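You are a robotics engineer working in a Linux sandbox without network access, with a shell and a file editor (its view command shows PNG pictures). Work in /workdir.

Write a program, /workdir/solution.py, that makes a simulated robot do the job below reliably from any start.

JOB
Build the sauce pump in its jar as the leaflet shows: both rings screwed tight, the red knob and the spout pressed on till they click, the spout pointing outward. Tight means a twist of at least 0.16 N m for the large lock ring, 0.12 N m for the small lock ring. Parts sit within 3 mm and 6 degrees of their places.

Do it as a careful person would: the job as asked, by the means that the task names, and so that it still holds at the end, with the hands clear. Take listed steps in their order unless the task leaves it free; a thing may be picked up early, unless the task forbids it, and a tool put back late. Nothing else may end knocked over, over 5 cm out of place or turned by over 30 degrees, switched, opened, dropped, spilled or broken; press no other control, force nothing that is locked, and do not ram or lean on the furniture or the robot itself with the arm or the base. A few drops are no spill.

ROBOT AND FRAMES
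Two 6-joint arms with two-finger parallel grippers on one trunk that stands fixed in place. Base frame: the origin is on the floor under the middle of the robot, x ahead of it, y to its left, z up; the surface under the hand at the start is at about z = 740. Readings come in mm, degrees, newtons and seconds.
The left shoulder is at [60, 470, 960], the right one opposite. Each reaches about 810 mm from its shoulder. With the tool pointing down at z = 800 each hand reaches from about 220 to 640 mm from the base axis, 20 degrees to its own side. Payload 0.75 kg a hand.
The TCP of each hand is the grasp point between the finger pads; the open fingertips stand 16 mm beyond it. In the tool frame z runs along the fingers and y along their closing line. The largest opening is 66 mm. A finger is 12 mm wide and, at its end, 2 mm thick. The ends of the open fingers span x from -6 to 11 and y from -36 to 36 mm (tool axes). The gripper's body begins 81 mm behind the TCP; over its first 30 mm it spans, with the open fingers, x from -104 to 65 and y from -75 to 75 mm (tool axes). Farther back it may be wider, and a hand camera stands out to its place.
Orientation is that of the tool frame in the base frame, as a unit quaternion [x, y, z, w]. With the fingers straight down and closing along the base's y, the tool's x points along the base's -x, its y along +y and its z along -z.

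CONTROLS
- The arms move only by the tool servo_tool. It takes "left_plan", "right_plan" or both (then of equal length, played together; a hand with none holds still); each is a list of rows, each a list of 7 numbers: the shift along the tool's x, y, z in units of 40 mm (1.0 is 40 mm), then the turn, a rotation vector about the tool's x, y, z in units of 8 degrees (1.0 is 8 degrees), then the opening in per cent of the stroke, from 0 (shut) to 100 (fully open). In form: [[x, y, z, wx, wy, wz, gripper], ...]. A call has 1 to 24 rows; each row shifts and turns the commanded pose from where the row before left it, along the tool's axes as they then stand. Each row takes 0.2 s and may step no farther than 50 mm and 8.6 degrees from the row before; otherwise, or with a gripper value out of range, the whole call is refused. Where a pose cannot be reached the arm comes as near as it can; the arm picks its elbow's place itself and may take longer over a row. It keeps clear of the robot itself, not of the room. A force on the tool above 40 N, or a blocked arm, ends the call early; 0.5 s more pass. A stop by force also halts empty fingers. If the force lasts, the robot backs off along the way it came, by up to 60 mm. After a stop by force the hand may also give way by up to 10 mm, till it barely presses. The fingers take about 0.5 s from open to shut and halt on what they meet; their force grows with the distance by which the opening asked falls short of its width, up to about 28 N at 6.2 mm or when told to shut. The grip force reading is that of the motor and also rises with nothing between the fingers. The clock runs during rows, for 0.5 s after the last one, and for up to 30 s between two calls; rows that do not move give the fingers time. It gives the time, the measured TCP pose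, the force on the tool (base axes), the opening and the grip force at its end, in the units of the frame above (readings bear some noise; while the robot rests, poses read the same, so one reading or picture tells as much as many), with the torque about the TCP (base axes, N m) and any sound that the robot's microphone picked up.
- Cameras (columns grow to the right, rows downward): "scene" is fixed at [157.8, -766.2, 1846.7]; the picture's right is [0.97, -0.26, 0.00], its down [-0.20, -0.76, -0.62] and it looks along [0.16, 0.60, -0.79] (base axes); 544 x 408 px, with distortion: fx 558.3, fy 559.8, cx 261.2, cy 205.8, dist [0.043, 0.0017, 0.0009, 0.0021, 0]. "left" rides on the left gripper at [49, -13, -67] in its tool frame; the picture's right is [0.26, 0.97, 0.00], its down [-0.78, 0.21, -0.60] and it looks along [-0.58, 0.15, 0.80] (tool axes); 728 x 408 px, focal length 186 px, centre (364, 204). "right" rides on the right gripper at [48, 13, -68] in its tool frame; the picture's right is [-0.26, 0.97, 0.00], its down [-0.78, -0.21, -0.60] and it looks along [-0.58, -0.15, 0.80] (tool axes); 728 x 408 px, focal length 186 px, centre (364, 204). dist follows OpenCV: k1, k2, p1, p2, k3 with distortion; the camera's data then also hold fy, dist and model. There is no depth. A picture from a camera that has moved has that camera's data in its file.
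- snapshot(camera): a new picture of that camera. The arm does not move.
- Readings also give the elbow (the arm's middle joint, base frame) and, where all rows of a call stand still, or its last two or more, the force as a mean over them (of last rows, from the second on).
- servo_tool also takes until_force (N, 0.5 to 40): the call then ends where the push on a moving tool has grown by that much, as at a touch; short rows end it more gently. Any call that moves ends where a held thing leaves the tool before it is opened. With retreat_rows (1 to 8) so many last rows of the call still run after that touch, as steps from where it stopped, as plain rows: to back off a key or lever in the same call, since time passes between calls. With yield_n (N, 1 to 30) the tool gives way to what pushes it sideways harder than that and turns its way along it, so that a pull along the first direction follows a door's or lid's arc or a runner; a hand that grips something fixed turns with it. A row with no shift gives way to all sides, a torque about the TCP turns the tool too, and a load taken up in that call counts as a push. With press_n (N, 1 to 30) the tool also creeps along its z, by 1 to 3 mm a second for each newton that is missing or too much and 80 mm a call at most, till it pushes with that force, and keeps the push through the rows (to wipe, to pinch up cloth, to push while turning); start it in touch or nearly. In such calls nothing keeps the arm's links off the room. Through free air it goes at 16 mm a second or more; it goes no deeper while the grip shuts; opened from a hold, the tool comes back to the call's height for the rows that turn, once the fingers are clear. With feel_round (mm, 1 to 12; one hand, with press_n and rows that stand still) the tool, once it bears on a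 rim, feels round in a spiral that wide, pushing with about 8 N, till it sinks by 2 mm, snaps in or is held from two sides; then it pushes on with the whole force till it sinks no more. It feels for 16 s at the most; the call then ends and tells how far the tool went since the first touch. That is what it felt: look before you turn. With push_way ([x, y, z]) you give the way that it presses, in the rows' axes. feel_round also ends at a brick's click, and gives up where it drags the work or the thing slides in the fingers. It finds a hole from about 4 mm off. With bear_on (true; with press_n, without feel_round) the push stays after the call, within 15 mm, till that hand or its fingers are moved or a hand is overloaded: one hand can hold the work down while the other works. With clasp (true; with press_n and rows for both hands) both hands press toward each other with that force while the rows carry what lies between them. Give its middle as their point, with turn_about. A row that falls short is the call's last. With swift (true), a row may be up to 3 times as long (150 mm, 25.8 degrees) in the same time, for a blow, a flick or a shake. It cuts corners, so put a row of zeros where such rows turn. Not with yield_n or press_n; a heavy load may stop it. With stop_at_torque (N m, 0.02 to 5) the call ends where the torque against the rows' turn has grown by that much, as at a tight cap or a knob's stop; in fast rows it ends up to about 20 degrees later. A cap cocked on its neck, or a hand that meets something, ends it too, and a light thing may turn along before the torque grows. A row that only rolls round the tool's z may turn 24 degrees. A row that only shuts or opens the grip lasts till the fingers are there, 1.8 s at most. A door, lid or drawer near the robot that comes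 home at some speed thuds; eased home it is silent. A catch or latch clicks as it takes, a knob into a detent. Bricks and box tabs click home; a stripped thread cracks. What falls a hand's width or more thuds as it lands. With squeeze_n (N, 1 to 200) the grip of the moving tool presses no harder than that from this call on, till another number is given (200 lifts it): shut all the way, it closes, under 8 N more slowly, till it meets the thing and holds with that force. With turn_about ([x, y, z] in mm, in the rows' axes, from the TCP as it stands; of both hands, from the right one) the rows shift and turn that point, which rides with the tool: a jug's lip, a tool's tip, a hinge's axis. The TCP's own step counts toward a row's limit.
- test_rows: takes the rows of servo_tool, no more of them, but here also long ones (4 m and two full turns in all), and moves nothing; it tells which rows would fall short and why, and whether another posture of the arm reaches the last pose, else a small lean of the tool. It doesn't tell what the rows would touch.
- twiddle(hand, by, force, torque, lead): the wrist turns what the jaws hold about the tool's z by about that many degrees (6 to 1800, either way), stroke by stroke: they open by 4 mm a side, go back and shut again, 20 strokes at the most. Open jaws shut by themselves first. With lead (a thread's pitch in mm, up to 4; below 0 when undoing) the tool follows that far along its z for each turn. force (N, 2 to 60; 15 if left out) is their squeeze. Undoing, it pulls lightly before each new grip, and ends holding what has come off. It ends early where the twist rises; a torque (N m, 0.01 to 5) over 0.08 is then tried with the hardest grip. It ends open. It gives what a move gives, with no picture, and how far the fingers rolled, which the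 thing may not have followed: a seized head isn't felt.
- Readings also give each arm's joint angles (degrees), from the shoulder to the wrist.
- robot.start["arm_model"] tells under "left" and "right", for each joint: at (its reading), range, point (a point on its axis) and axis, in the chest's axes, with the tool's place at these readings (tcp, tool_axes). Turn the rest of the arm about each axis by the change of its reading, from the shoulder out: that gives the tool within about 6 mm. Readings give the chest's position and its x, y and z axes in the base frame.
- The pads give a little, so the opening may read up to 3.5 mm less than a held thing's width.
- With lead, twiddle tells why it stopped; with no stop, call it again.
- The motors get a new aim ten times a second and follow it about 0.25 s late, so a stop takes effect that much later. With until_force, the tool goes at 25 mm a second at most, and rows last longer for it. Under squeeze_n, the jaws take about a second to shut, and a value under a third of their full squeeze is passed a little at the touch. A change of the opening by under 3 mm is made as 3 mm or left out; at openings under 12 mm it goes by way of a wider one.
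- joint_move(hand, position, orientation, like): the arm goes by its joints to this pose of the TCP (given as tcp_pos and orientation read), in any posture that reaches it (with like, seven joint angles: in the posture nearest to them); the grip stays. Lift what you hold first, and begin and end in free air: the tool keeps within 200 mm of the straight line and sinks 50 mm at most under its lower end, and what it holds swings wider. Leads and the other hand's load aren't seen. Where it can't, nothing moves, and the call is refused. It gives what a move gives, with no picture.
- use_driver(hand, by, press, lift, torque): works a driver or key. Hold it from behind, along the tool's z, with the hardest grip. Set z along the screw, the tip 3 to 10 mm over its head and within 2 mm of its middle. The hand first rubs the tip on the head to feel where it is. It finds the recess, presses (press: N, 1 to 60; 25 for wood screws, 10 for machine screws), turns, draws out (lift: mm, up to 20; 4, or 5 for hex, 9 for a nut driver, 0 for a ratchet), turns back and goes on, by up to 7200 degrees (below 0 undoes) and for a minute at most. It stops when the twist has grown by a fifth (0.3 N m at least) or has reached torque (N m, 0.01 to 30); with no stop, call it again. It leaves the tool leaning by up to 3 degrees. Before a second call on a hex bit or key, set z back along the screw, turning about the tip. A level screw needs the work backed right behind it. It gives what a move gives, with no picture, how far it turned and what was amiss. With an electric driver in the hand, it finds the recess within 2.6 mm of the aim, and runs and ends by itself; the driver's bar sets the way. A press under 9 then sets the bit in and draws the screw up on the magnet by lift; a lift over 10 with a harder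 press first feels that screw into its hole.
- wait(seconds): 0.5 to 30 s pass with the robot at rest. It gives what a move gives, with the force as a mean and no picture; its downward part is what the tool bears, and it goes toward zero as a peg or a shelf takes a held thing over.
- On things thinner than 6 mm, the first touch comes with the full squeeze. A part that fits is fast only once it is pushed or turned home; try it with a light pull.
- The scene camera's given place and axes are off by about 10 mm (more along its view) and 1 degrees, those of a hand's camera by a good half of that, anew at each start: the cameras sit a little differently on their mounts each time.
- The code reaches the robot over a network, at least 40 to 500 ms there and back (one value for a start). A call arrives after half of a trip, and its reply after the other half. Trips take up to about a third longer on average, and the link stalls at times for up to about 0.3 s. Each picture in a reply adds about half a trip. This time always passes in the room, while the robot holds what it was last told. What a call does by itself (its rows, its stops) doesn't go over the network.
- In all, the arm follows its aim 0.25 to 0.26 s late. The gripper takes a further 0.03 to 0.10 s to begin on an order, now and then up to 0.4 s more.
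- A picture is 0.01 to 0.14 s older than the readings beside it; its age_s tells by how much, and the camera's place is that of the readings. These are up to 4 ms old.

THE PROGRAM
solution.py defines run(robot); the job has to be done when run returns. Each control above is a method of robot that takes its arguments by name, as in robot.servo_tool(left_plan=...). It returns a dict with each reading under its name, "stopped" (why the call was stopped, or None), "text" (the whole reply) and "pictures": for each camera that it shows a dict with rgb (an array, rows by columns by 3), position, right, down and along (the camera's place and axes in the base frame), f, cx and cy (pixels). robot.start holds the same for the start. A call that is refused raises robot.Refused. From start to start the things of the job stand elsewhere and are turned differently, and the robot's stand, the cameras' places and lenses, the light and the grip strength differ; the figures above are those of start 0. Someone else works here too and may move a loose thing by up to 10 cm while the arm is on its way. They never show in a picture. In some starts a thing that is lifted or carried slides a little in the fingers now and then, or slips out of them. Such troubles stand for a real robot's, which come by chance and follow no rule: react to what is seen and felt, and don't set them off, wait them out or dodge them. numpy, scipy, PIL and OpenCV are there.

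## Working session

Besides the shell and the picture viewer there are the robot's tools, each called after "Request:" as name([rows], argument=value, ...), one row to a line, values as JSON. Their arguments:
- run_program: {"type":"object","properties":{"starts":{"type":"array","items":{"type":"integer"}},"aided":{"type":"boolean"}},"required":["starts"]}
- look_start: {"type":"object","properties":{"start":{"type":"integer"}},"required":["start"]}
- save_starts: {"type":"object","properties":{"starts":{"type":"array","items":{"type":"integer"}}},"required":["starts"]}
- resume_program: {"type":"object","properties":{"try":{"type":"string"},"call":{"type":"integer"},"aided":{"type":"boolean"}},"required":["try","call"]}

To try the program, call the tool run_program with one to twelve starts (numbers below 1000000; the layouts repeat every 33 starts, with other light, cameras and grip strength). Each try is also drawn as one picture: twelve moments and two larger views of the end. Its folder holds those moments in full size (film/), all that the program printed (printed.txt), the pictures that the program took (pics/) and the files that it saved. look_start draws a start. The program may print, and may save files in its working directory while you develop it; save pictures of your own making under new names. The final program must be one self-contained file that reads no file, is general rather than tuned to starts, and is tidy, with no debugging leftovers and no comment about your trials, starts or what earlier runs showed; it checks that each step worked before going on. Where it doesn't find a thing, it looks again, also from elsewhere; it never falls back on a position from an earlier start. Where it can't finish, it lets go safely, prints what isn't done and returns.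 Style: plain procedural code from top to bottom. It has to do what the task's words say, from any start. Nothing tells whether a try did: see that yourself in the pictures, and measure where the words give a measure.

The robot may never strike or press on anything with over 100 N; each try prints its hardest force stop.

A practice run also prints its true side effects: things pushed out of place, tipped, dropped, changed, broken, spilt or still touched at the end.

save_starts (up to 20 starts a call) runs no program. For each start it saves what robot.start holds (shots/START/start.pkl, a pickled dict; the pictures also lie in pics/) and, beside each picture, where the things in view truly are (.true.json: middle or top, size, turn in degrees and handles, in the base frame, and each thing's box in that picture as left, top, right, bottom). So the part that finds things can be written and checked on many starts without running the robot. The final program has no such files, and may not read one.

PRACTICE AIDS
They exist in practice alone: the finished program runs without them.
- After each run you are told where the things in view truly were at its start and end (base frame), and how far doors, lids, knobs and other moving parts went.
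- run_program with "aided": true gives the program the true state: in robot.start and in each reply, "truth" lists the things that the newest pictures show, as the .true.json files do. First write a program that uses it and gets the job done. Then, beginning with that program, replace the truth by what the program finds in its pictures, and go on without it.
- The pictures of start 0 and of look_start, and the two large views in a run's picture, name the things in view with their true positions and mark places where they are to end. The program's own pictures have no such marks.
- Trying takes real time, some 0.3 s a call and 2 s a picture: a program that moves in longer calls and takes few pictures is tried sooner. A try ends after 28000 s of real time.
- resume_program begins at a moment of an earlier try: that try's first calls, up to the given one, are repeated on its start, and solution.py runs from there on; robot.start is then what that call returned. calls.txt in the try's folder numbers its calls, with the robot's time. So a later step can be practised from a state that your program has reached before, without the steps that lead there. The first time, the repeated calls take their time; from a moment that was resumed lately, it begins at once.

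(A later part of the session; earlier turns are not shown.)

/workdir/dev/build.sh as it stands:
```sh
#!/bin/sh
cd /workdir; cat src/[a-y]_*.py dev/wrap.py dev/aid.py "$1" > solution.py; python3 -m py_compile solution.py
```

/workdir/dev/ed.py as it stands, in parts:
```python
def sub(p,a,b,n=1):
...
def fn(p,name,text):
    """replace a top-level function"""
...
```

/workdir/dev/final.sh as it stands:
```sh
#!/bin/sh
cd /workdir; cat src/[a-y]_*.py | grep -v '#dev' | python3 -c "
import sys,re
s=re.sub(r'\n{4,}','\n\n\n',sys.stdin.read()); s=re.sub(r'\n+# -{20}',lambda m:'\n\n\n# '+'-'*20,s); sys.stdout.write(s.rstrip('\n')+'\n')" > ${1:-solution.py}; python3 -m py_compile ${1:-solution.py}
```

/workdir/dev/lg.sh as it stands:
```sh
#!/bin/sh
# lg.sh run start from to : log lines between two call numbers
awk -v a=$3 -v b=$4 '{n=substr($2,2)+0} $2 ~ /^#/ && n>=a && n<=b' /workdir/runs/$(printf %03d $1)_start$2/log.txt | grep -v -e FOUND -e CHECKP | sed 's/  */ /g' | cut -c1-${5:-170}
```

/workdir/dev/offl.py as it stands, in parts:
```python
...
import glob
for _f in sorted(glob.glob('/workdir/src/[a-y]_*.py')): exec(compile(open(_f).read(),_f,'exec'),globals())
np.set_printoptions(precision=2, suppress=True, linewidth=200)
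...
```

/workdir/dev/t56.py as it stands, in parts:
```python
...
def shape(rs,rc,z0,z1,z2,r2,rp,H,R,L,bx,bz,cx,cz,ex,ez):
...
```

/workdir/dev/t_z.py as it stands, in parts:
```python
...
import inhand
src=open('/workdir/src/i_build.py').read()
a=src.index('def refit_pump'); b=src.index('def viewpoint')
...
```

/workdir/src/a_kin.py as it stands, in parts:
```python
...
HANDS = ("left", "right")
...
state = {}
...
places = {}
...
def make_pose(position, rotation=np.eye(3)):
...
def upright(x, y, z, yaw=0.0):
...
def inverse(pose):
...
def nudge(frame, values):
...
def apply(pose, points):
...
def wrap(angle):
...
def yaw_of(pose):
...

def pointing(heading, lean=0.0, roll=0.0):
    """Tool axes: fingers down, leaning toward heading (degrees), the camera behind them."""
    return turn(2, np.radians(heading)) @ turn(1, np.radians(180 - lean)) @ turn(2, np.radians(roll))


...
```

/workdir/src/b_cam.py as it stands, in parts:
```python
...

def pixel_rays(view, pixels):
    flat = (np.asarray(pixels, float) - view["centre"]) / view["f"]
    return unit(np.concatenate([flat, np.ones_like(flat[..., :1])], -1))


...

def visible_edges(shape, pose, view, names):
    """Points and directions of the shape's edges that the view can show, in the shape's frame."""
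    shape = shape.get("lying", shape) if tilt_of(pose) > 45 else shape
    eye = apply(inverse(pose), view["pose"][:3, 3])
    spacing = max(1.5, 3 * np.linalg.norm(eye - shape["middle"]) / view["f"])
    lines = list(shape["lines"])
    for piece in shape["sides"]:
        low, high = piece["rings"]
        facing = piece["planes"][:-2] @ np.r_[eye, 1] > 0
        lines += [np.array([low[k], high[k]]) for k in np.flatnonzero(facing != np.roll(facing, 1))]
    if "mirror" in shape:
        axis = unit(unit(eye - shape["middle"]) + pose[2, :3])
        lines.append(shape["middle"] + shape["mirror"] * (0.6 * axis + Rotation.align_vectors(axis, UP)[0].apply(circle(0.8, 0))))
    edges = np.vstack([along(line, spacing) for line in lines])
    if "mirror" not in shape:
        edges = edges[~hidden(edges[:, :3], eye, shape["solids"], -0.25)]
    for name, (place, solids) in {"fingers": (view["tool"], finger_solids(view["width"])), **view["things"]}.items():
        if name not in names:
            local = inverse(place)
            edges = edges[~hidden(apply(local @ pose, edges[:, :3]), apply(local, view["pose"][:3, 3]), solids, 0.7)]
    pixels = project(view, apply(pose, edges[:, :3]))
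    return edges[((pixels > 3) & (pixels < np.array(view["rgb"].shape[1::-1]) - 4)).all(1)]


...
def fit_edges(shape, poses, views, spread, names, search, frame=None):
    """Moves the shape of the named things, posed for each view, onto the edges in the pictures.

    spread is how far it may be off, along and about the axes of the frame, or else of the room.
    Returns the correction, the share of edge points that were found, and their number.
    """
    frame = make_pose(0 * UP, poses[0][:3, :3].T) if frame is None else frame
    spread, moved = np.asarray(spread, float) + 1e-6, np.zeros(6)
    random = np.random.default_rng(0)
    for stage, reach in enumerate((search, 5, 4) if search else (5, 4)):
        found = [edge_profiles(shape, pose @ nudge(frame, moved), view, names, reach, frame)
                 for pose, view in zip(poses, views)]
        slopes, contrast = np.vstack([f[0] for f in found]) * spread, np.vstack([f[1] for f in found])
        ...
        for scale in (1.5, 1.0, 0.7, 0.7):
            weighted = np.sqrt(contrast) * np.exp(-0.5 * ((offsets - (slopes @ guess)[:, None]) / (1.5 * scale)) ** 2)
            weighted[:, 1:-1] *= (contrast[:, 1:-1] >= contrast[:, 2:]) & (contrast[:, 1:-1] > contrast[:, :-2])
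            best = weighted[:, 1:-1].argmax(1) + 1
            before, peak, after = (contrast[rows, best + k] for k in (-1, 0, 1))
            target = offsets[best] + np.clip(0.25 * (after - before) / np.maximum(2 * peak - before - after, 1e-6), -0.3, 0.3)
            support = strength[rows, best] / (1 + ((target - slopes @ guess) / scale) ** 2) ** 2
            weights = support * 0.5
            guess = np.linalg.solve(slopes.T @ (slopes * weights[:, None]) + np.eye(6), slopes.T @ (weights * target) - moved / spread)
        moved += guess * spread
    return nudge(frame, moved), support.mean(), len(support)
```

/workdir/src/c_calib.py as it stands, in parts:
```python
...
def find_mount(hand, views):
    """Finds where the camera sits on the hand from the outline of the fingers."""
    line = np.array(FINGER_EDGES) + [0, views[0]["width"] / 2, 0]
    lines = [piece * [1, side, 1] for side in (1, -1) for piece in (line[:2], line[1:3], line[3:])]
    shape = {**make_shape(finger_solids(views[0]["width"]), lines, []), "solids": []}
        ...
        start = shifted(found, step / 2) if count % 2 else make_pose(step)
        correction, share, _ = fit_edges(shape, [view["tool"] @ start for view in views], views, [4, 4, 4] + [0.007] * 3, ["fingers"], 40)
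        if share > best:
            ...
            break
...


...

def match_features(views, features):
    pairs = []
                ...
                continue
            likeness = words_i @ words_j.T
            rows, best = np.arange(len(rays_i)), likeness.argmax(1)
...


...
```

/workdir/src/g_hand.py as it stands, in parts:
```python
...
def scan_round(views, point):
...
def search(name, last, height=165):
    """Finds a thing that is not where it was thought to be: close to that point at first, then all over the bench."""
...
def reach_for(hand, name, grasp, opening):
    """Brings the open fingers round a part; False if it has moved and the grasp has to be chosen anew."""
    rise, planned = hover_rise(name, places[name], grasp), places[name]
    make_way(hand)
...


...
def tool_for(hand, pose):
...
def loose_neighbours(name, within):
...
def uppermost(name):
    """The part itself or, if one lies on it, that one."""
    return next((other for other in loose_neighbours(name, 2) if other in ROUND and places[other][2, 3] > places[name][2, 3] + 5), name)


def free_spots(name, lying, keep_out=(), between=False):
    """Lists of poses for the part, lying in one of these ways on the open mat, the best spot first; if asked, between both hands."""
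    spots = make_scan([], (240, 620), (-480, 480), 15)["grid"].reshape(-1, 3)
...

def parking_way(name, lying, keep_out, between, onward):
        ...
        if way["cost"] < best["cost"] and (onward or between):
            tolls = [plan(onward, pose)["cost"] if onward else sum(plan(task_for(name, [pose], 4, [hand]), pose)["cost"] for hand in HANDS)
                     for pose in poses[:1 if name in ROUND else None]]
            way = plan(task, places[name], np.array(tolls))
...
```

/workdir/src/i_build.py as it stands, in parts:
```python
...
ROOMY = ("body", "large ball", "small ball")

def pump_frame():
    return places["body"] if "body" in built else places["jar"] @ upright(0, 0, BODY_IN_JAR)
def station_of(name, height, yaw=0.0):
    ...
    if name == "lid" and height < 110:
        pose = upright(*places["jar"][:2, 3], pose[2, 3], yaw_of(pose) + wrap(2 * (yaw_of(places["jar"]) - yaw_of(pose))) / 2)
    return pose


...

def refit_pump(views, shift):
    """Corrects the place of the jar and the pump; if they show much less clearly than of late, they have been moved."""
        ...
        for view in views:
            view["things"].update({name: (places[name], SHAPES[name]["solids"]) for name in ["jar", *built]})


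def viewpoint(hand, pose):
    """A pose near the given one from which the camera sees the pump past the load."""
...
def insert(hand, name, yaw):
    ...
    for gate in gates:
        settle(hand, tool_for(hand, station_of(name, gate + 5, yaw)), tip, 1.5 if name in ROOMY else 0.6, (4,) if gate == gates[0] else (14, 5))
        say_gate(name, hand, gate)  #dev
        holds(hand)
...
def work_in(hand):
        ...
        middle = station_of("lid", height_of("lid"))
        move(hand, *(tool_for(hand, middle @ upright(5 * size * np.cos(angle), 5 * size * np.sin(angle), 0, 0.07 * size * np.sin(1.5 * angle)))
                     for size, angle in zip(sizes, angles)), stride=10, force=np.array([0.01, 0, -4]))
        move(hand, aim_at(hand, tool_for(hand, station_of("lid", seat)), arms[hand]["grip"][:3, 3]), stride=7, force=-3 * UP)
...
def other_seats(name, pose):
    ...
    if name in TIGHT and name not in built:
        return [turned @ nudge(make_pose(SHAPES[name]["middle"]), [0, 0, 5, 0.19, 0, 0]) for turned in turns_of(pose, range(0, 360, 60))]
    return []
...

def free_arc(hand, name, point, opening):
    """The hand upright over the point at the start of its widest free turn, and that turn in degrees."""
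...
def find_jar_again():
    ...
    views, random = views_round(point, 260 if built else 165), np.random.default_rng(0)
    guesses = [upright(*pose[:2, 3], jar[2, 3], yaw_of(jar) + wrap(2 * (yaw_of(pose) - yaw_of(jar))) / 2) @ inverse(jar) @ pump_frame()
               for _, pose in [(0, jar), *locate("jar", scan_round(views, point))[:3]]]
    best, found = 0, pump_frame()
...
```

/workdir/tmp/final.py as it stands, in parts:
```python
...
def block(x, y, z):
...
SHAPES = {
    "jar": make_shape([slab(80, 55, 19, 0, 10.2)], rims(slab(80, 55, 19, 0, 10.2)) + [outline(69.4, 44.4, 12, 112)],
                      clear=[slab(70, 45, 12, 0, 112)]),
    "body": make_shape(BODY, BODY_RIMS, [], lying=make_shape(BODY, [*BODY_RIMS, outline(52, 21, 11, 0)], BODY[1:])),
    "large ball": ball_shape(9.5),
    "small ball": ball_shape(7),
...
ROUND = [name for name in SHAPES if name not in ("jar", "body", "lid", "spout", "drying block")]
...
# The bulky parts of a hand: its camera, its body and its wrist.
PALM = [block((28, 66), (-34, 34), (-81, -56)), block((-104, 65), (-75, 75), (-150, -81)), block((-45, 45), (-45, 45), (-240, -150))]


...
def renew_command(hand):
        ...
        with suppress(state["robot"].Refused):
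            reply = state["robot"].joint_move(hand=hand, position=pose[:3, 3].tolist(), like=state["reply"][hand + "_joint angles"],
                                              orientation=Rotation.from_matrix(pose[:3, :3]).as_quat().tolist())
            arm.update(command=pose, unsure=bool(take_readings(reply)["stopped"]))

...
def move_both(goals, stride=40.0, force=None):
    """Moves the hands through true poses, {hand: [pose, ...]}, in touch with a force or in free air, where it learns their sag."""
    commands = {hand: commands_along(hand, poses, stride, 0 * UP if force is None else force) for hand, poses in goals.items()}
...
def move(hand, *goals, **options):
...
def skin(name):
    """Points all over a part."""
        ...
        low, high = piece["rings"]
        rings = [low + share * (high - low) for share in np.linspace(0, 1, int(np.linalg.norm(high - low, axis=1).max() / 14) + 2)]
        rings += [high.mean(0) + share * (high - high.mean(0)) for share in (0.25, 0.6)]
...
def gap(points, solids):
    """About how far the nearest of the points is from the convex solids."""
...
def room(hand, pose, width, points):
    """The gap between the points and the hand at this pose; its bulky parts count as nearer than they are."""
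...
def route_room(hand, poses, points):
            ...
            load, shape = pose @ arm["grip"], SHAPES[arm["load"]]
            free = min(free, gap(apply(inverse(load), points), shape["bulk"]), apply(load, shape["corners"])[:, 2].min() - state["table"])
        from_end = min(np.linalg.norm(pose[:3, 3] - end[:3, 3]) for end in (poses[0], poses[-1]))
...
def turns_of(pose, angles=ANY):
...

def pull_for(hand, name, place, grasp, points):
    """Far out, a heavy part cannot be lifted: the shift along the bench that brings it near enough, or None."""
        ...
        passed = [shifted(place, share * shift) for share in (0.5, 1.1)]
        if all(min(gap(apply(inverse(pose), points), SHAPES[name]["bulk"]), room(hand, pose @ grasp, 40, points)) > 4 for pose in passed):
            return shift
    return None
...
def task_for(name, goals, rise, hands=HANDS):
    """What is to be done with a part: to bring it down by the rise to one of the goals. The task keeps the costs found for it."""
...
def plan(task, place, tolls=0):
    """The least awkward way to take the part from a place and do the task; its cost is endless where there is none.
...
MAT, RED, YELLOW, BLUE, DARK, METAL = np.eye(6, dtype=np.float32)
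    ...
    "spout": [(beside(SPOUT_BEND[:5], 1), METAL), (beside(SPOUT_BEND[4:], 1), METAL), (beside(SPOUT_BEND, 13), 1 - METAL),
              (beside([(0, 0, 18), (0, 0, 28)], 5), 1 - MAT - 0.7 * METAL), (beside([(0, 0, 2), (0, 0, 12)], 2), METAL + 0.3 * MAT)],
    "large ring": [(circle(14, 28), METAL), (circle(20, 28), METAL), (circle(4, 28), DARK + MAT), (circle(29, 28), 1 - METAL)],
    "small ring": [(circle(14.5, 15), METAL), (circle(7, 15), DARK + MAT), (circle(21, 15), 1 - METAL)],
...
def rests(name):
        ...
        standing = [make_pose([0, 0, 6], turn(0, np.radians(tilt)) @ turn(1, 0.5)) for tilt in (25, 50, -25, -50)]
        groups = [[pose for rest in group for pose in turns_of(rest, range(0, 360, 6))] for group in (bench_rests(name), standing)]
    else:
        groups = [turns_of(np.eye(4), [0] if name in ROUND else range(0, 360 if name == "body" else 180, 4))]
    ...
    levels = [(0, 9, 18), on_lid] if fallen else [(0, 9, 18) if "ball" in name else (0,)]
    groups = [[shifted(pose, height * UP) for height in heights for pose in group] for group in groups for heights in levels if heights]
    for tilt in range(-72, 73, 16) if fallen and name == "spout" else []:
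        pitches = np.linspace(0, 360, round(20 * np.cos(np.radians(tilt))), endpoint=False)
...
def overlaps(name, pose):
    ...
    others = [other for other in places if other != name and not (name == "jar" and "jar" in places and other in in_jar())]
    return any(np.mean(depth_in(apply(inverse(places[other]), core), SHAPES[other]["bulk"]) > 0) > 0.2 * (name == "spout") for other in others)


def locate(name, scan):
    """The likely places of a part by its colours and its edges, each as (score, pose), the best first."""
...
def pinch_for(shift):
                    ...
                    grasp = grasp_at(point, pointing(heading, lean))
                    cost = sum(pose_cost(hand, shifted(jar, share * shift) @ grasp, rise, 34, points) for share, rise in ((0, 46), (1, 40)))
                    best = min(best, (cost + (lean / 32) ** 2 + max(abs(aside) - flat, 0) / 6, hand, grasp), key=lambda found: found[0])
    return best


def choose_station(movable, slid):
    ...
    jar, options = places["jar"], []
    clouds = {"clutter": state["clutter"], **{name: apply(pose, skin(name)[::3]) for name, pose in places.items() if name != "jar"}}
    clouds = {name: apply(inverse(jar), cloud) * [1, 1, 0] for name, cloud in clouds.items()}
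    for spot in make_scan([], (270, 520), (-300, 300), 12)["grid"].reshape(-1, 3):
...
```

```bash
cd /workdir/dev; cat > _e.py <<'E'
from ed import *
import re
def ren(p,name,a,b):
    p='/workdir/src/'+p; s=open(p).read(); m=re.search(r'^def %s\(.*?(?=\n\n\n|\Z)'%name,s,re.S|re.M)
    body=m.group(0); parts=re.split(r'(""".*?""")',body,flags=re.S)
    body=''.join(x if x.startswith('"""') else re.sub(r'\b%s\b'%a,b,x) for x in parts)
    open(p,'w').write(s[:m.start()]+body+s[m.end():])
s=open('/workdir/src/b_cam.py').read(); m=re.search(r'^def pixel_rays\(.*?(?=\n\n\n)',s,re.S|re.M); open('offl.py','a').write('\n'+m.group(0)+'\n')
fn('b_cam.py','pixel_rays','')
ren('a_kin.py','pointing','roll','spin')
ren('b_cam.py','visible_edges','place','where')
ren('b_cam.py','fit_edges','search','sweep')
ren('c_calib.py','match_features','likeness','kinship')
for f in ('hover_rise','pull_for','plan'): ren('e_plan.py',f,'place','where')
ren('g_hand.py','refit','search','sweep')
ren('i_build.py','refit_pump','search','sweep')
ren('i_build.py','viewpoint','place','where')
ren('i_build.py','free_arc','run','clear')
sub('b_cam.py','''    spread is how far it may be off, along and about the axes of the frame, or else of the room.
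''','''    spread is how far it may be off, along and about the axes of the frame, or else of the room;
    sweep is how many pixels to each side of an edge are searched at first.
''')
sub('a_shapes.py','''block((-104, 65), (-75, 75), (-150, -81)), block''','''block((-104, 65), (-75, 75), (-150, -81)),
        block''')
sub('b_cam.py','''            guess = np.linalg.solve(slopes.T @ (slopes * weights[:, None]) + np.eye(6), slopes.T @ (weights * target) - moved / spread)''',
'''            normal = slopes.T @ (slopes * weights[:, None]) + np.eye(6)
            guess = np.linalg.solve(normal, slopes.T @ (weights * target) - moved / spread)''')
sub('c_calib.py','''        correction, share, _ = fit_edges(shape, [view["tool"] @ start for view in views], views,''','''        poses = [view["tool"] @ start for view in views]
        correction, share, _ = fit_edges(shape, poses, views,''')
sub('d_move.py','''            reply = state["robot"].joint_move(hand=hand, position=pose[:3, 3].tolist(), like=state["reply"][hand + "_joint angles"],
                                              orientation=Rotation.from_matrix(pose[:3, :3]).as_quat().tolist())''',
'''            reply = state["robot"].joint_move(hand=hand, position=pose[:3, 3].tolist(),
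                                              orientation=Rotation.from_matrix(pose[:3, :3]).as_quat().tolist(),
                                              like=state["reply"][hand + "_joint angles"])''')
sub('d_move.py','''"""Moves the hands through true poses, {hand: [pose, ...]}, in touch with a force or in free air, where it learns their sag."""''',
'''"""Moves the hands through true poses, {hand: [pose, ...]}: in touch with a force, or in free air, learning their sag."""''')
sub('e_plan.py','''        rings = [low + share * (high - low) for share in np.linspace(0, 1, int(np.linalg.norm(high - low, axis=1).max() / 14) + 2)]''',
'''        count = int(np.linalg.norm(high - low, axis=1).max() / 14) + 2
        rings = [low + share * (high - low) for share in np.linspace(0, 1, count)]''')
sub('e_plan.py','''            free = min(free, gap(apply(inverse(load), points), shape["bulk"]), apply(load, shape["corners"])[:, 2].min() - state["table"])''',
'''            over_table = apply(load, shape["corners"])[:, 2].min() - state["table"]
            free = min(free, gap(apply(inverse(load), points), shape["bulk"]), over_table)''')
sub('e_plan.py','''room(hand, pose @ grasp, 40, points)) > 4 for pose in passed):''','''room(hand, pose @ grasp, 40, points)) > 4
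               for pose in passed):''')
sub('f_find.py','''1 - MAT - 0.7 * METAL), (beside''','''1 - MAT - 0.7 * METAL),
              (beside''')
sub('f_find.py','''turns_of(rest, range(0, 360, 6))] for group in (bench''','''turns_of(rest, range(0, 360, 6))]
                  for group in (bench''')
sub('f_find.py','''for pose in group] for group in groups for heights in levels''','''for pose in group]
              for group in groups for heights in levels''')
sub('f_find.py','''> 0.2 * (name == "spout") for other in others)''','''> 0.2 * (name == "spout")
               for other in others)''')
sub('g_hand.py','''    return next((other for other in loose_neighbours(name, 2) if other in ROUND and''','''    return next((other for other in loose_neighbours(name, 2)
                 if other in ROUND and''')
sub('g_hand.py','''"""Lists of poses for the part, lying in one of these ways on the open mat, the best spot first; if asked, between both hands."""''',
'''"""Lists of poses for the part lying so on the open mat, the best spot first; if asked, between both hands."""''')
sub('g_hand.py','''            tolls = [plan(onward, pose)["cost"] if onward else sum(plan(task_for(name, [pose], 4, [hand]), pose)["cost"] for hand in HANDS)''',
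'''            tolls = [plan(onward, pose)["cost"] if onward
                     else sum(plan(task_for(name, [pose], 4, [hand]), pose)["cost"] for hand in HANDS)''')
sub('h_jar.py','''rise, 34, points) for share, rise in ((0, 46), (1, 40)))
                    best = min(best, (cost + (lean / 32) ** 2 + max(abs(aside) - flat, 0) / 6, hand, grasp), key=lambda found: found[0])''',
'''rise, 34, points)
                               for share, rise in ((0, 46), (1, 40)))
                    cost += (lean / 32) ** 2 + max(abs(aside) - flat, 0) / 6
                    best = min(best, (cost, hand, grasp), key=lambda found: found[0])''')
sub('h_jar.py','''    clouds = {"clutter": state["clutter"], **{name: apply(pose, skin(name)[::3]) for name, pose in places.items() if name != "jar"}}
''','''    clouds = {name: apply(pose, skin(name)[::3]) for name, pose in places.items() if name != "jar"}
    clouds["clutter"] = state["clutter"]
''')
sub('i_build.py','''        correction, share, count = fit_edges(shape, [frame] * len(views), views, [spread, spread, 2 if sweep else 1, 0, 0, spread / 80], names, sweep)''',
'''        spreads = [spread, spread, 2 if sweep else 1, 0, 0, spread / 80]
        correction, share, count = fit_edges(shape, [frame] * len(views), views, spreads, names, sweep)''')
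sub('i_build.py','''SHAPES[name]["solids"]) for name, where in places.items()}''','''SHAPES[name]["solids"])
                      for name, where in places.items()}''')
sub('i_build.py','''tip, 1.5 if name in ROOMY else 0.6, (4,) if gate''','''tip, 1.5 if name in ROOMY else 0.6,
               (4,) if gate''')
sub('i_build.py','''        move(hand, *(tool_for(hand, middle @ upright(5 * size * np.cos(angle), 5 * size * np.sin(angle), 0, 0.07 * size * np.sin(1.5 * angle)))
                     for size, angle in zip(sizes, angles)), stride=10, force=np.array([0.01, 0, -4]))''',
'''        stir = [middle @ upright(5 * size * np.cos(angle), 5 * size * np.sin(angle), 0, 0.07 * size * np.sin(1.5 * angle))
                for size, angle in zip(sizes, angles)]
        move(hand, *(tool_for(hand, pose) for pose in stir), stride=10, force=np.array([0.01, 0, -4]))''')
sub('i_build.py','''        return [turned @ nudge(make_pose(SHAPES[name]["middle"]), [0, 0, 5, 0.19, 0, 0]) for turned in turns_of(pose, range(0, 360, 60))]''',
'''        cocked = nudge(make_pose(SHAPES[name]["middle"]), [0, 0, 5, 0.19, 0, 0])
        return [turned @ cocked for turned in turns_of(pose, range(0, 360, 60))]''')
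sub('i_build.py','''    guesses = [upright(*pose[:2, 3], jar[2, 3], yaw_of(jar) + wrap(2 * (yaw_of(pose) - yaw_of(jar))) / 2) @ inverse(jar) @ pump_frame()
               for _, pose in [(0, jar), *locate("jar", scan_round(views, point))[:3]]]''',
'''    guesses = [level_like(jar, pose) @ inverse(jar) @ pump_frame()
               for _, pose in [(0, jar), *locate("jar", scan_round(views, point))[:3]]]''')
sub('i_build.py','''        pose = upright(*places["jar"][:2, 3], pose[2, 3], yaw_of(pose) + wrap(2 * (yaw_of(places["jar"]) - yaw_of(pose))) / 2)
    return pose
''','''        pose = level_like(pose, places["jar"])
    return pose
''')
sub('i_build.py','''def pump_frame():''','''def level_like(known, jar):
    """The pose of the jar, whose two ends look alike, at the height of the known pose and headed most nearly like it."""
    return upright(*jar[:2, 3], known[2, 3], yaw_of(known) + wrap(2 * (yaw_of(jar) - yaw_of(known))) / 2)


def pump_frame():''')
E
python3 _e.py && ./final.sh tmp/final.py && python3 lint.py ../tmp/final.py 130; grep -n "roll=\|search=" ../src/*.py *.py | cut -c1-100 | head; cat par.sh; tail -30 sim.py
```

```text
unused top ['run']
2232 lines
lib0.py:7:def down(yaw, pitch=0, roll=0):
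lib0.py:45:def aim(az, tilt, roll=0):
t56.py:11:def fit(S,d,zs=0.01,search=10):
t56.py:20:    S=shape(**p); o=[fit(S,d,search=0) for d in D]
#!/bin/sh
# par.sh script starts... : runs on two cores
export OMP_NUM_THREADS=1 OPENBLAS_NUM_THREADS=1
s=$1; shift; cd /workdir; echo "$@" | tr ' ' '\n' | xargs -P2 -n1 python3 $s 2>&1 | sort -n -s -k1,1
def refit_pump(*a): return 1,100
def seen_inside(n): return True
def in_fingers(h): return True
def stroke(h,n,a): return 1000,True
def press_home(h): state['clicked'].add(arms[h]['load'])
def search(*a): pass
def renew_command(h): pass
def draw(s):
    im=np.full((330,620,3),255,np.uint8); f=lambda p:np.column_stack([310-p[:,1]/2,330-(p[:,0]-160)/2]).astype(int)
    def dots(p,c):
        q=f(p); q=q[(q>=0).all(1)&(q<[620,330]).all(1)]; im[q[:,1],q[:,0]]=c
    dots(state['clutter'],(150,150,150)); g=make_scan([],(160,820),(-620,620),2)['grid'].reshape(-1,3); dots(g[abs(mat_margin(g))<1.2],(0,160,0))
    for n,P in places.items():
        dots(apply(P,skin(n)),(255,0,0) if n=='jar' else (0,0,255) if 'block' in n else (0,0,0))
        if n not in built: cv2.putText(im,''.join(w[:2] for w in n.split()),tuple(f(P[None,:3,3])[0]+[6,-6]),0,.35,(160,0,160),1)
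    cv2.imwrite(f'/workdir/tmp/sim_{s}.png',im[...,::-1]); pickle.dump((dict(places),list(built)),open(f'/workdir/tmp/sim_{s}.pkl','wb'))
for s in [int(a) for a in sys.argv[1:] if a.isdigit()]:
    det(s); state['table']=np.median([p[2,3] for n,p in places.items() if n!='spout']); LOG.clear(); BG.clear(); state['reply']={h+k:np.zeros(3) for h in HANDS for k in('_moment','_finger_force')}; state['reply']['heard']='snap'; t=time.time(); err=''
    for h in HANDS: arms[h]['lag']=np.zeros(6)
    try:
        for n in STEPS:
            place(n)
            if n in TIGHT: screw(n)
            if n=='spout': press_on(n)
    except Exception as e:
        err='FAIL '+repr(e)+' at '+TAG[0]
        draw(s)
        if VERB or not isinstance(e,RuntimeError): traceback.print_exc()
    print(s,'%.0fs'%(time.time()-t),places['jar'][:2,3].round(),'parks',[a[1] for a in LOG if a[0]=='PARK'],'relays',[a[1] for a in LOG if a[0]=='RELAY'],'barred',[a[1] for a in LOG if a[0]=='BARRED'],'body',BG,'arcs',[a[3] for a in LOG if a[0]=='SCREW'],
          'hard',[(a[1],a[3][5:]) for a in LOG if a[0]=='PICK' and float(a[3][5:])>17],err,flush=True)
```

```bash
cd /workdir; dev/build.sh dev/e18.py; rm -rf runs/051_*/pics runs/052_*/pics
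```

```text
(no output)
```

Request:
run_program(starts=[231,238,243,249,245,246], aided=true)

```text
start 231: the program ran to its end; ended at 929 s after 550 calls; force stops 0; side effects: none; picture: runs/054_start231/film.png
truly, at the start (base frame, mm): pump jar middle [326.0, 63.0, 796.0], turned -179.0 degrees; pump body middle [553.0, 246.0, 806.0], turned -177.0 degrees; large valve ball middle [491.0, -47.0, 749.0], turned -145.0 degrees; small valve ball middle [345.0, -59.0, 747.0], turned 137.0 degrees; pump spring middle [559.0, 462.0, 762.0], turned -37.0 degrees; piston rod middle [482.0, 350.0, 798.0], turned 99.0 degrees; pump lid middle [322.0, 214.0, 751.0], turned -93.0 degrees; guide bush middle [326.0, 357.0, 751.0], turned -18.0 degrees; portion collar middle [317.0, -120.0, 745.0], turned -129.0 degrees; portion collar middle [259.0, -238.0, 745.0], turned 151.0 degrees; large lock ring middle [582.0, -180.0, 754.0], turned -37.0 degrees; small lock ring middle [380.0, -142.0, 747.0], turned -59.0 degrees; plunger knob middle [594.0, -111.0, 751.0], turned 93.0 degrees; pump spout middle [529.0, -1.0, 751.0], turned 6.0 degrees; drying block middle [505.0, -170.0, 750.0], turned -90.0 degrees; wooden grip middle [430.0, 460.0, 780.0], turned 90.0 degrees
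truly, at the end (base frame, mm): pump jar middle [326.0, 63.0, 796.0], turned -179.0 degrees; pump body middle [325.0, 63.0, 822.0], turned 179.0 degrees; piston rod middle [356.0, 63.0, 896.0], turned 89.0 degrees; pump lid middle [326.0, 63.0, 857.0], turned -180.0 degrees; guide bush middle [355.0, 63.0, 892.0], turned -80.0 degrees; portion collar middle [356.0, 63.0, 920.0], turned -179.0 degrees; portion collar middle [356.0, 63.0, 909.0], turned 73.0 degrees; large lock ring middle [355.0, 63.0, 882.0], turned 18.0 degrees; small lock ring middle [289.0, 64.0, 876.0], turned -90.0 degrees; plunger knob middle [356.0, 63.0, 953.0], turned 151.0 degrees; pump spout middle [258.0, 64.0, 905.0], turned 180.0 degrees; wooden grip middle [430.0, 460.0, 780.0], turned 90.0 degrees; end knob middle [340.0, 480.0, 750.0], turned 90.0 degrees; heat guard middle [360.0, 570.0, 747.0], turned 90.0 degrees; three-armed stem middle [512.0, 560.0, 812.0], turned -90.0 degrees; knurled nut middle [295.0, 700.0, 747.0], turned 90.0 degrees
the jar is not where it was
The pump is built.

start 238: the program ran to its end; ended at 1017 s after 689 calls; force stops 0; side effects: none; picture: runs/054_start238/film.png
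truly, at the start (base frame, mm): pump jar middle [517.0, -19.0, 796.0], turned 68.0 degrees; pump body middle [571.0, 235.0, 806.0], turned -86.0 degrees; large valve ball middle [367.0, -225.0, 749.0], turned 60.0 degrees; small valve ball middle [408.0, -40.0, 747.0], turned 31.0 degrees; pump spring middle [547.0, 325.0, 762.0], turned -80.0 degrees; piston rod middle [411.0, 316.0, 798.0], turned 120.0 degrees; pump lid middle [469.0, 182.0, 751.0], turned -94.0 degrees; guide bush middle [308.0, 243.0, 751.0], turned -78.0 degrees; portion collar middle [370.0, 30.0, 745.0], turned 174.0 degrees; portion collar middle [294.0, 110.0, 745.0], turned -169.0 degrees; large lock ring middle [381.0, -150.0, 754.0], turned 12.0 degrees; small lock ring middle [727.0, -315.0, 747.0], turned 65.0 degrees; plunger knob middle [280.0, -163.0, 751.0], turned 57.0 degrees; pump spout middle [621.0, -163.0, 751.0], turned 140.0 degrees; drying block middle [555.0, -220.0, 750.0], turned -90.0 degrees; wooden grip middle [480.0, 410.0, 780.0], turned 90.0 degrees
truly, at the end (base frame, mm): pump jar middle [342.0, 3.0, 796.0], turned 67.0 degrees; pump body middle [343.0, 3.0, 822.0], turned -114.0 degrees; piston rod middle [355.0, 31.0, 896.0], turned 90.0 degrees; pump lid middle [343.0, 4.0, 857.0], turned -114.0 degrees; portion collar middle [354.0, 30.0, 920.0], turned -138.0 degrees; portion collar middle [354.0, 30.0, 909.0], turned -102.0 degrees; large lock ring middle [355.0, 31.0, 882.0], turned -38.0 degrees; small lock ring middle [328.0, -30.0, 876.0], turned 141.0 degrees; plunger knob middle [355.0, 31.0, 953.0], turned -69.0 degrees; pump spout middle [316.0, -58.0, 905.0], turned -113.0 degrees; wooden grip middle [480.0, 410.0, 780.0], turned 90.0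 degrees; knurled nut middle [345.0, 650.0, 747.0], turned 90.0 degrees; three-armed stem middle [562.0, 510.0, 812.0], turned -90.0 degrees; drying block middle [555.0, -220.0, 750.0], turned -90.0 degrees
the left hand does not get to its place
the lid is not where it was set down
The pump is built.

start 243: the program ran to its end; ended at 949 s after 671 calls; force stops 0; side effects: none; picture: runs/054_start243/film.png
truly, at the start (base frame, mm): pump jar middle [549.0, 8.0, 796.0], turned -167.0 degrees; pump body middle [579.0, 150.0, 806.0], turned 51.0 degrees; large valve ball middle [293.0, -134.0, 749.0], turned -18.0 degrees; small valve ball middle [518.0, -267.0, 747.0], turned -139.0 degrees; pump spring middle [432.0, 301.0, 762.0], turned -121.0 degrees; piston rod middle [422.0, 380.0, 798.0], turned 102.0 degrees; pump lid middle [454.0, 173.0, 751.0], turned -94.0 degrees; guide bush middle [354.0, -117.0, 751.0], turned 159.0 degrees; portion collar middle [314.0, 69.0, 745.0], turned -152.0 degrees; portion collar middle [312.0, 259.0, 745.0], turned 95.0 degrees; large lock ring middle [452.0, -251.0, 754.0], turned 167.0 degrees; small lock ring middle [382.0, 55.0, 747.0], turned 87.0 degrees; plunger knob middle [418.0, -49.0, 751.0], turned -90.0 degrees; pump spout middle [636.0, -227.0, 751.0], turned 86.0 degrees; drying block middle [555.0, -170.0, 750.0], turned -90.0 degrees; wooden grip middle [480.0, 460.0, 780.0], turned 90.0 degrees
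truly, at the end (base frame, mm): pump jar middle [349.0, 37.0, 796.0], turned -166.0 degrees; pump body middle [349.0, 37.0, 822.0], turned 12.0 degrees; pump lid middle [350.0, 37.0, 857.0], turned 13.0 degrees; guide bush middle [320.0, 31.0, 892.0], turned -173.0 degrees; portion collar middle [320.0, 31.0, 920.0], turned 175.0 degrees; portion collar middle [320.0, 31.0, 909.0], turned 31.0 degrees; large lock ring middle [320.0, 31.0, 882.0], turned 154.0 degrees; small lock ring middle [385.0, 45.0, 876.0], turned 75.0 degrees; pump spout middle [415.0, 51.0, 905.0], turned 12.0 degrees; end knob middle [390.0, 480.0, 750.0], turned 90.0 degrees; wooden grip middle [480.0, 460.0, 780.0], turned 90.0 degrees; heat guard middle [410.0, 570.0, 747.0], turned 90.0 degrees; three-armed stem middle [562.0, 560.0, 812.0], turned -90.0 degrees; knurled nut middle [345.0, 700.0, 747.0], turned 90.0 degrees; drying block middle [555.0, -170.0, 750.0], turned -90.0 degrees
The pump is built.

start 249: the program ran to its end; ended at 1088 s after 751 calls; force stops 0; side effects: none; picture: runs/054_start249/film.png
truly, at the start (base frame, mm): pump jar middle [551.0, 24.0, 796.0], turned 121.0 degrees; pump body middle [670.0, 427.0, 806.0], turned -107.0 degrees; large valve ball middle [323.0, 99.0, 749.0], turned 153.0 degrees; small valve ball middle [478.0, -270.0, 747.0], turned -86.0 degrees; pump spring middle [388.0, 312.0, 762.0], turned 61.0 degrees; piston rod middle [558.0, 385.0, 798.0], turned 125.0 degrees; pump lid middle [469.0, 197.0, 751.0], turned -173.0 degrees; guide bush middle [585.0, 194.0, 751.0], turned 173.0 degrees; portion collar middle [355.0, 108.0, 745.0], turned -154.0 degrees; portion collar middle [317.0, -7.0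, 745.0], turned -179.0 degrees; large lock ring middle [417.0, -270.0, 754.0], turned 57.0 degrees; small lock ring middle [379.0, 7.0, 747.0], turned -145.0 degrees; plunger knob middle [349.0, -104.0, 751.0], turned 68.0 degrees; pump spout middle [488.0, -140.0, 751.0], turned 103.0 degrees; drying block middle [605.0, -170.0, 750.0], turned -90.0 degrees
truly, at the end (base frame, mm): pump jar middle [415.0, 192.0, 796.0], turned 121.0 degrees; pump body middle [415.0, 192.0, 822.0], turned -59.0 degrees; pump lid middle [414.0, 192.0, 857.0], turned -59.0 degrees; portion collar middle [355.0, 108.0, 745.0], turned -154.0 degrees; portion collar middle [317.0, -7.0, 745.0], turned -179.0 degrees; large lock ring middle [403.0, 217.0, 895.0], turned 167.0 degrees; small lock ring middle [379.0, 7.0, 747.0], turned -145.0 degrees; plunger knob middle [349.0, -104.0, 751.0], turned 68.0 degrees; pump spout middle [488.0, -140.0, 751.0], turned 103.0 degrees; wooden grip middle [530.0, 460.0, 780.0], turned 90.0 degrees; three-armed stem middle [612.0, 560.0, 812.0], turned -90.0 degrees
the large ring does not sit right
the large ring is not to be seen
the large ring is not to be seen
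the large ring is not to be seen
the large ring is not to be seen
the large ring is not to be seen
Stopped (too many mishaps). Not fitted: large ring, small ring, first collar, second collar, spout, knob.

start 245: the program ran to its end; ended at 1130 s after 630 calls; force stops 0; side effects: none; picture: runs/054_start245/film.png
truly, at the start (base frame, mm): pump jar middle [524.0, -39.0, 796.0], turned -86.0 degrees; pump body middle [551.0, 244.0, 806.0], turned -172.0 degrees; large valve ball middle [324.0, -7.0, 749.0], turned -4.0 degrees; small valve ball middle [307.0, -129.0, 747.0], turned -13.0 degrees; pump spring middle [352.0, 264.0, 762.0], turned 138.0 degrees; piston rod middle [527.0, 331.0, 798.0], turned 61.0 degrees; pump lid middle [363.0, 117.0, 751.0], turned -106.0 degrees; guide bush middle [532.0, 130.0, 751.0], turned -161.0 degrees; portion collar middle [347.0, -156.0, 745.0], turned -37.0 degrees; portion collar middle [430.0, -137.0, 745.0], turned -41.0 degrees; large lock ring middle [440.0, -256.0, 754.0], turned -131.0 degrees; small lock ring middle [630.0, -152.0, 747.0], turned -93.0 degrees; plunger knob middle [456.0, -331.0, 751.0], turned -91.0 degrees; pump spout middle [613.0, -62.0, 751.0], turned 102.0 degrees; drying block middle [555.0, -220.0, 750.0], turned -90.0 degrees; wooden grip middle [480.0, 410.0, 780.0], turned 90.0 degrees
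truly, at the end (base frame, mm): pump jar middle [318.0, 0.0, 796.0], turned -86.0 degrees; pump body middle [318.0, -1.0, 822.0], turned -87.0 degrees; piston rod middle [317.0, 29.0, 896.0], turned 35.0 degrees; pump lid middle [318.0, -1.0, 857.0], turned -86.0 degrees; guide bush middle [317.0, 29.0, 892.0], turned -171.0 degrees; portion collar middle [316.0, 29.0, 909.0], turned -154.0 degrees; portion collar middle [317.0, 29.0, 920.0], turned 8.0 degrees; large lock ring middle [317.0, 29.0, 882.0], turned -153.0 degrees; small lock ring middle [320.0, -37.0, 876.0], turned -103.0 degrees; plunger knob middle [317.0, 29.0, 953.0], turned -118.0 degrees; pump spout middle [321.0, -68.0, 905.0], turned -88.0 degrees; end knob middle [390.0, 430.0, 750.0], turned 90.0 degrees; wooden grip middle [480.0, 410.0, 780.0], turned 90.0 degrees; heat guard middle [410.0, 520.0, 747.0], turned 90.0 degrees; knurled nut middle [345.0, 650.0, 747.0], turned 90.0 degrees; three-armed stem middle [562.0, 510.0, 812.0], turned -90.0 degrees
The pump is built.

start 246: the program ran to its end; ended at 1171 s after 692 calls; force stops 0; side effects: none; picture: runs/054_start246/film.png
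truly, at the start (base frame, mm): pump jar middle [507.0, -34.0, 796.0], turned -97.0 degrees; pump body middle [599.0, 128.0, 806.0], turned -163.0 degrees; large valve ball middle [313.0, -49.0, 749.0], turned 117.0 degrees; small valve ball middle [439.0, -287.0, 747.0], turned -54.0 degrees; pump spring middle [464.0, 110.0, 762.0], turned 58.0 degrees; piston rod middle [498.0, 273.0, 798.0], turned 94.0 degrees; pump lid middle [347.0, 252.0, 751.0], turned 66.0 degrees; guide bush middle [672.0, 255.0, 751.0], turned -93.0 degrees; portion collar middle [370.0, -96.0, 745.0], turned -119.0 degrees; portion collar middle [428.0, -177.0, 745.0], turned 112.0 degrees; large lock ring middle [335.0, -228.0, 754.0], turned -162.0 degrees; small lock ring middle [618.0, -91.0, 747.0], turned -30.0 degrees; plunger knob middle [327.0, 9.0, 751.0], turned -120.0 degrees; pump spout middle [610.0, -215.0, 751.0], turned 125.0 degrees; drying block middle [555.0, -220.0, 750.0], turned -90.0 degrees
truly, at the end (base frame, mm): pump jar middle [330.0, 18.0, 796.0], turned -95.0 degrees; pump body middle [330.0, 17.0, 822.0], turned -97.0 degrees; small valve ball middle [325.0, -19.0, 848.0], turned -45.0 degrees; piston rod middle [334.0, 47.0, 896.0], turned 71.0 degrees; pump lid middle [330.0, 18.0, 857.0], turned -96.0 degrees; guide bush middle [334.0, 48.0, 892.0], turned 104.0 degrees; portion collar middle [334.0, 47.0, 920.0], turned 173.0 degrees; portion collar middle [334.0, 47.0, 909.0], turned 165.0 degrees; large lock ring middle [334.0, 47.0, 882.0], turned 150.0 degrees; small lock ring middle [325.0, -18.0, 876.0], turned 86.0 degrees; plunger knob middle [334.0, 47.0, 953.0], turned -23.0 degrees; pump spout middle [321.0, -49.0, 905.0], turned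 -98.0 degrees; end knob middle [390.0, 430.0, 750.0], turned 90.0 degrees; wooden grip middle [480.0, 410.0, 780.0], turned 90.0 degrees; heat guard middle [410.0, 520.0, 747.0], turned 90.0 degrees; knurled nut middle [345.0, 650.0, 747.0], turned 90.0 degrees
the jar is not where it was
The pump is built.
```

```bash
cd /workdir; grep -n "TROUBLE\|PICK\|CHECKPOINT" runs/054_start249/log.txt | cut -c1-130 | tail -16; n=$(grep "PICK large ring" runs/054_start249/log.txt | tail -1 | sed 's/.*#\([0-9]*\) .*/\1/'); dev/lg.sh 54 249 $n $((n+75)) 170 | head -90
```

```text
238: 375.6 #251 CHECKPOINT lid
239: 375.6 #251 PICK bush left cost 10.6 [583.54 200.06 769.09] yaw -60.0 tilt 165.0 [0. 0. 0.]
270: 412.5 #280 CHECKPOINT bush
272: 412.5 #280 PICK large ring right cost 15.3 [ 417.11 -268.66  766.59] yaw 135.0 tilt 156.0 [0. 0. 0.]
288: 441.6 #300 PICK large ring left cost 8.2 [466.42   0.29 767.63] yaw 135.0 tilt 168.0 [0. 0. 0.]
327: 481.1 #332 TROUBLE the large ring does not sit right
332: 491.1 #340 PICK large ring left cost 5.8 [404.34 216.74 909.56] yaw 136.3 tilt 179.3 [0. 0. 0.]
348: 602.0 #415 TROUBLE the large ring is not to be seen
353: 614.8 #424 PICK large ring left cost 5.8 [404.2  216.55 909.76] yaw 136.2 tilt 179.3 [0. 0. 0.]
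369: 724.9 #499 TROUBLE the large ring is not to be seen
374: 738.8 #509 PICK large ring left cost 5.8 [404.32 216.48 909.81] yaw 136.2 tilt 179.3 [0. 0. 0.]
393: 849.0 #584 TROUBLE the large ring is not to be seen
398: 862.3 #593 PICK large ring left cost 5.8 [404.04 216.68 909.34] yaw 136.2 tilt 179.3 [0. 0. 0.]
417: 968.0 #668 TROUBLE the large ring is not to be seen
421: 979.2 #676 PICK large ring left cost 5.8 [403.96 216.69 909.44] yaw 136.3 tilt 179.3 [0. 0. 0.]
437:1083.2 #749 TROUBLE the large ring is not to be seen
 979.2 #676 JAR AGAIN 0 0.33 [416.3 192.99 756.62] yaw -58.7 tilt 0.0
 979.2 #676 JAR AGAIN 6 0.33 [416.24 193.01 756.64] yaw -58.7 tilt 0.0
 979.2 #676 truth jar [415.0, 192.0, 796.0] yaw 121.0 tilt 0
 979.2 #676 PICK large ring left cost 5.8 [403.96 216.69 909.44] yaw 136.3 tilt 179.3 [0. 0. 0.]
 983.8 #678 refit large ring [400.56 220.21 883.57] yaw 46.3 tilt 11.4 moved [ 0.39 0.01 -0.16] share 0.37 n 137
 983.8 #678 sighted large ring share 0.37 colour 0.00
 983.8 #678 truth large ring [403.0, 217.0, 895.0] yaw 167.0 tilt 16
 983.8 #678 SEARCH large ring [402.4 218.06 897.44]
 993.3 #686 found 0.017725594237276536 [481.27 233.32 740.73] yaw 0.0 tilt 0.0
 993.3 #686 truth large ring [403.0, 217.0, 895.0] yaw 167.0 tilt 16
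1047.0 #723 guess 0.035482751149139576 [ 484.04 -130.91 740.39] yaw -0.0 tilt 0.0
1059.7 #731 found 0.033140257672313 [ 486.6 -133.78 740.43] yaw -0.0 tilt 0.0
1059.7 #731 truth large ring [403.0, 217.0, 895.0] yaw 167.0 tilt 16
1059.7 #731 guess 0.023576987907688335 [711.2 -66.99 740.66] yaw -0.0 tilt 0.0
1068.1 #739 found 0.032675629285407785 [719.76 55.94 741.1 ] yaw 0.0 tilt 0.0
1068.1 #739 truth large ring [403.0, 217.0, 895.0] yaw 167.0 tilt 16
1068.1 #739 guess 0.023377040023489042 [705.97 39.02 741.1 ] yaw 0.0 tilt 0.0
1083.2 #749 found 0.01825888946548997 [705.87 167.04 740.71] yaw -0.0 tilt 0.0
1083.2 #749 truth large ring [403.0, 217.0, 895.0] yaw 167.0 tilt 16
1083.2 #749 TROUBLE the large ring is not to be seen
1083.2 #749 Traceback (most recent call last):
1088.5 #751 real time 1223
```

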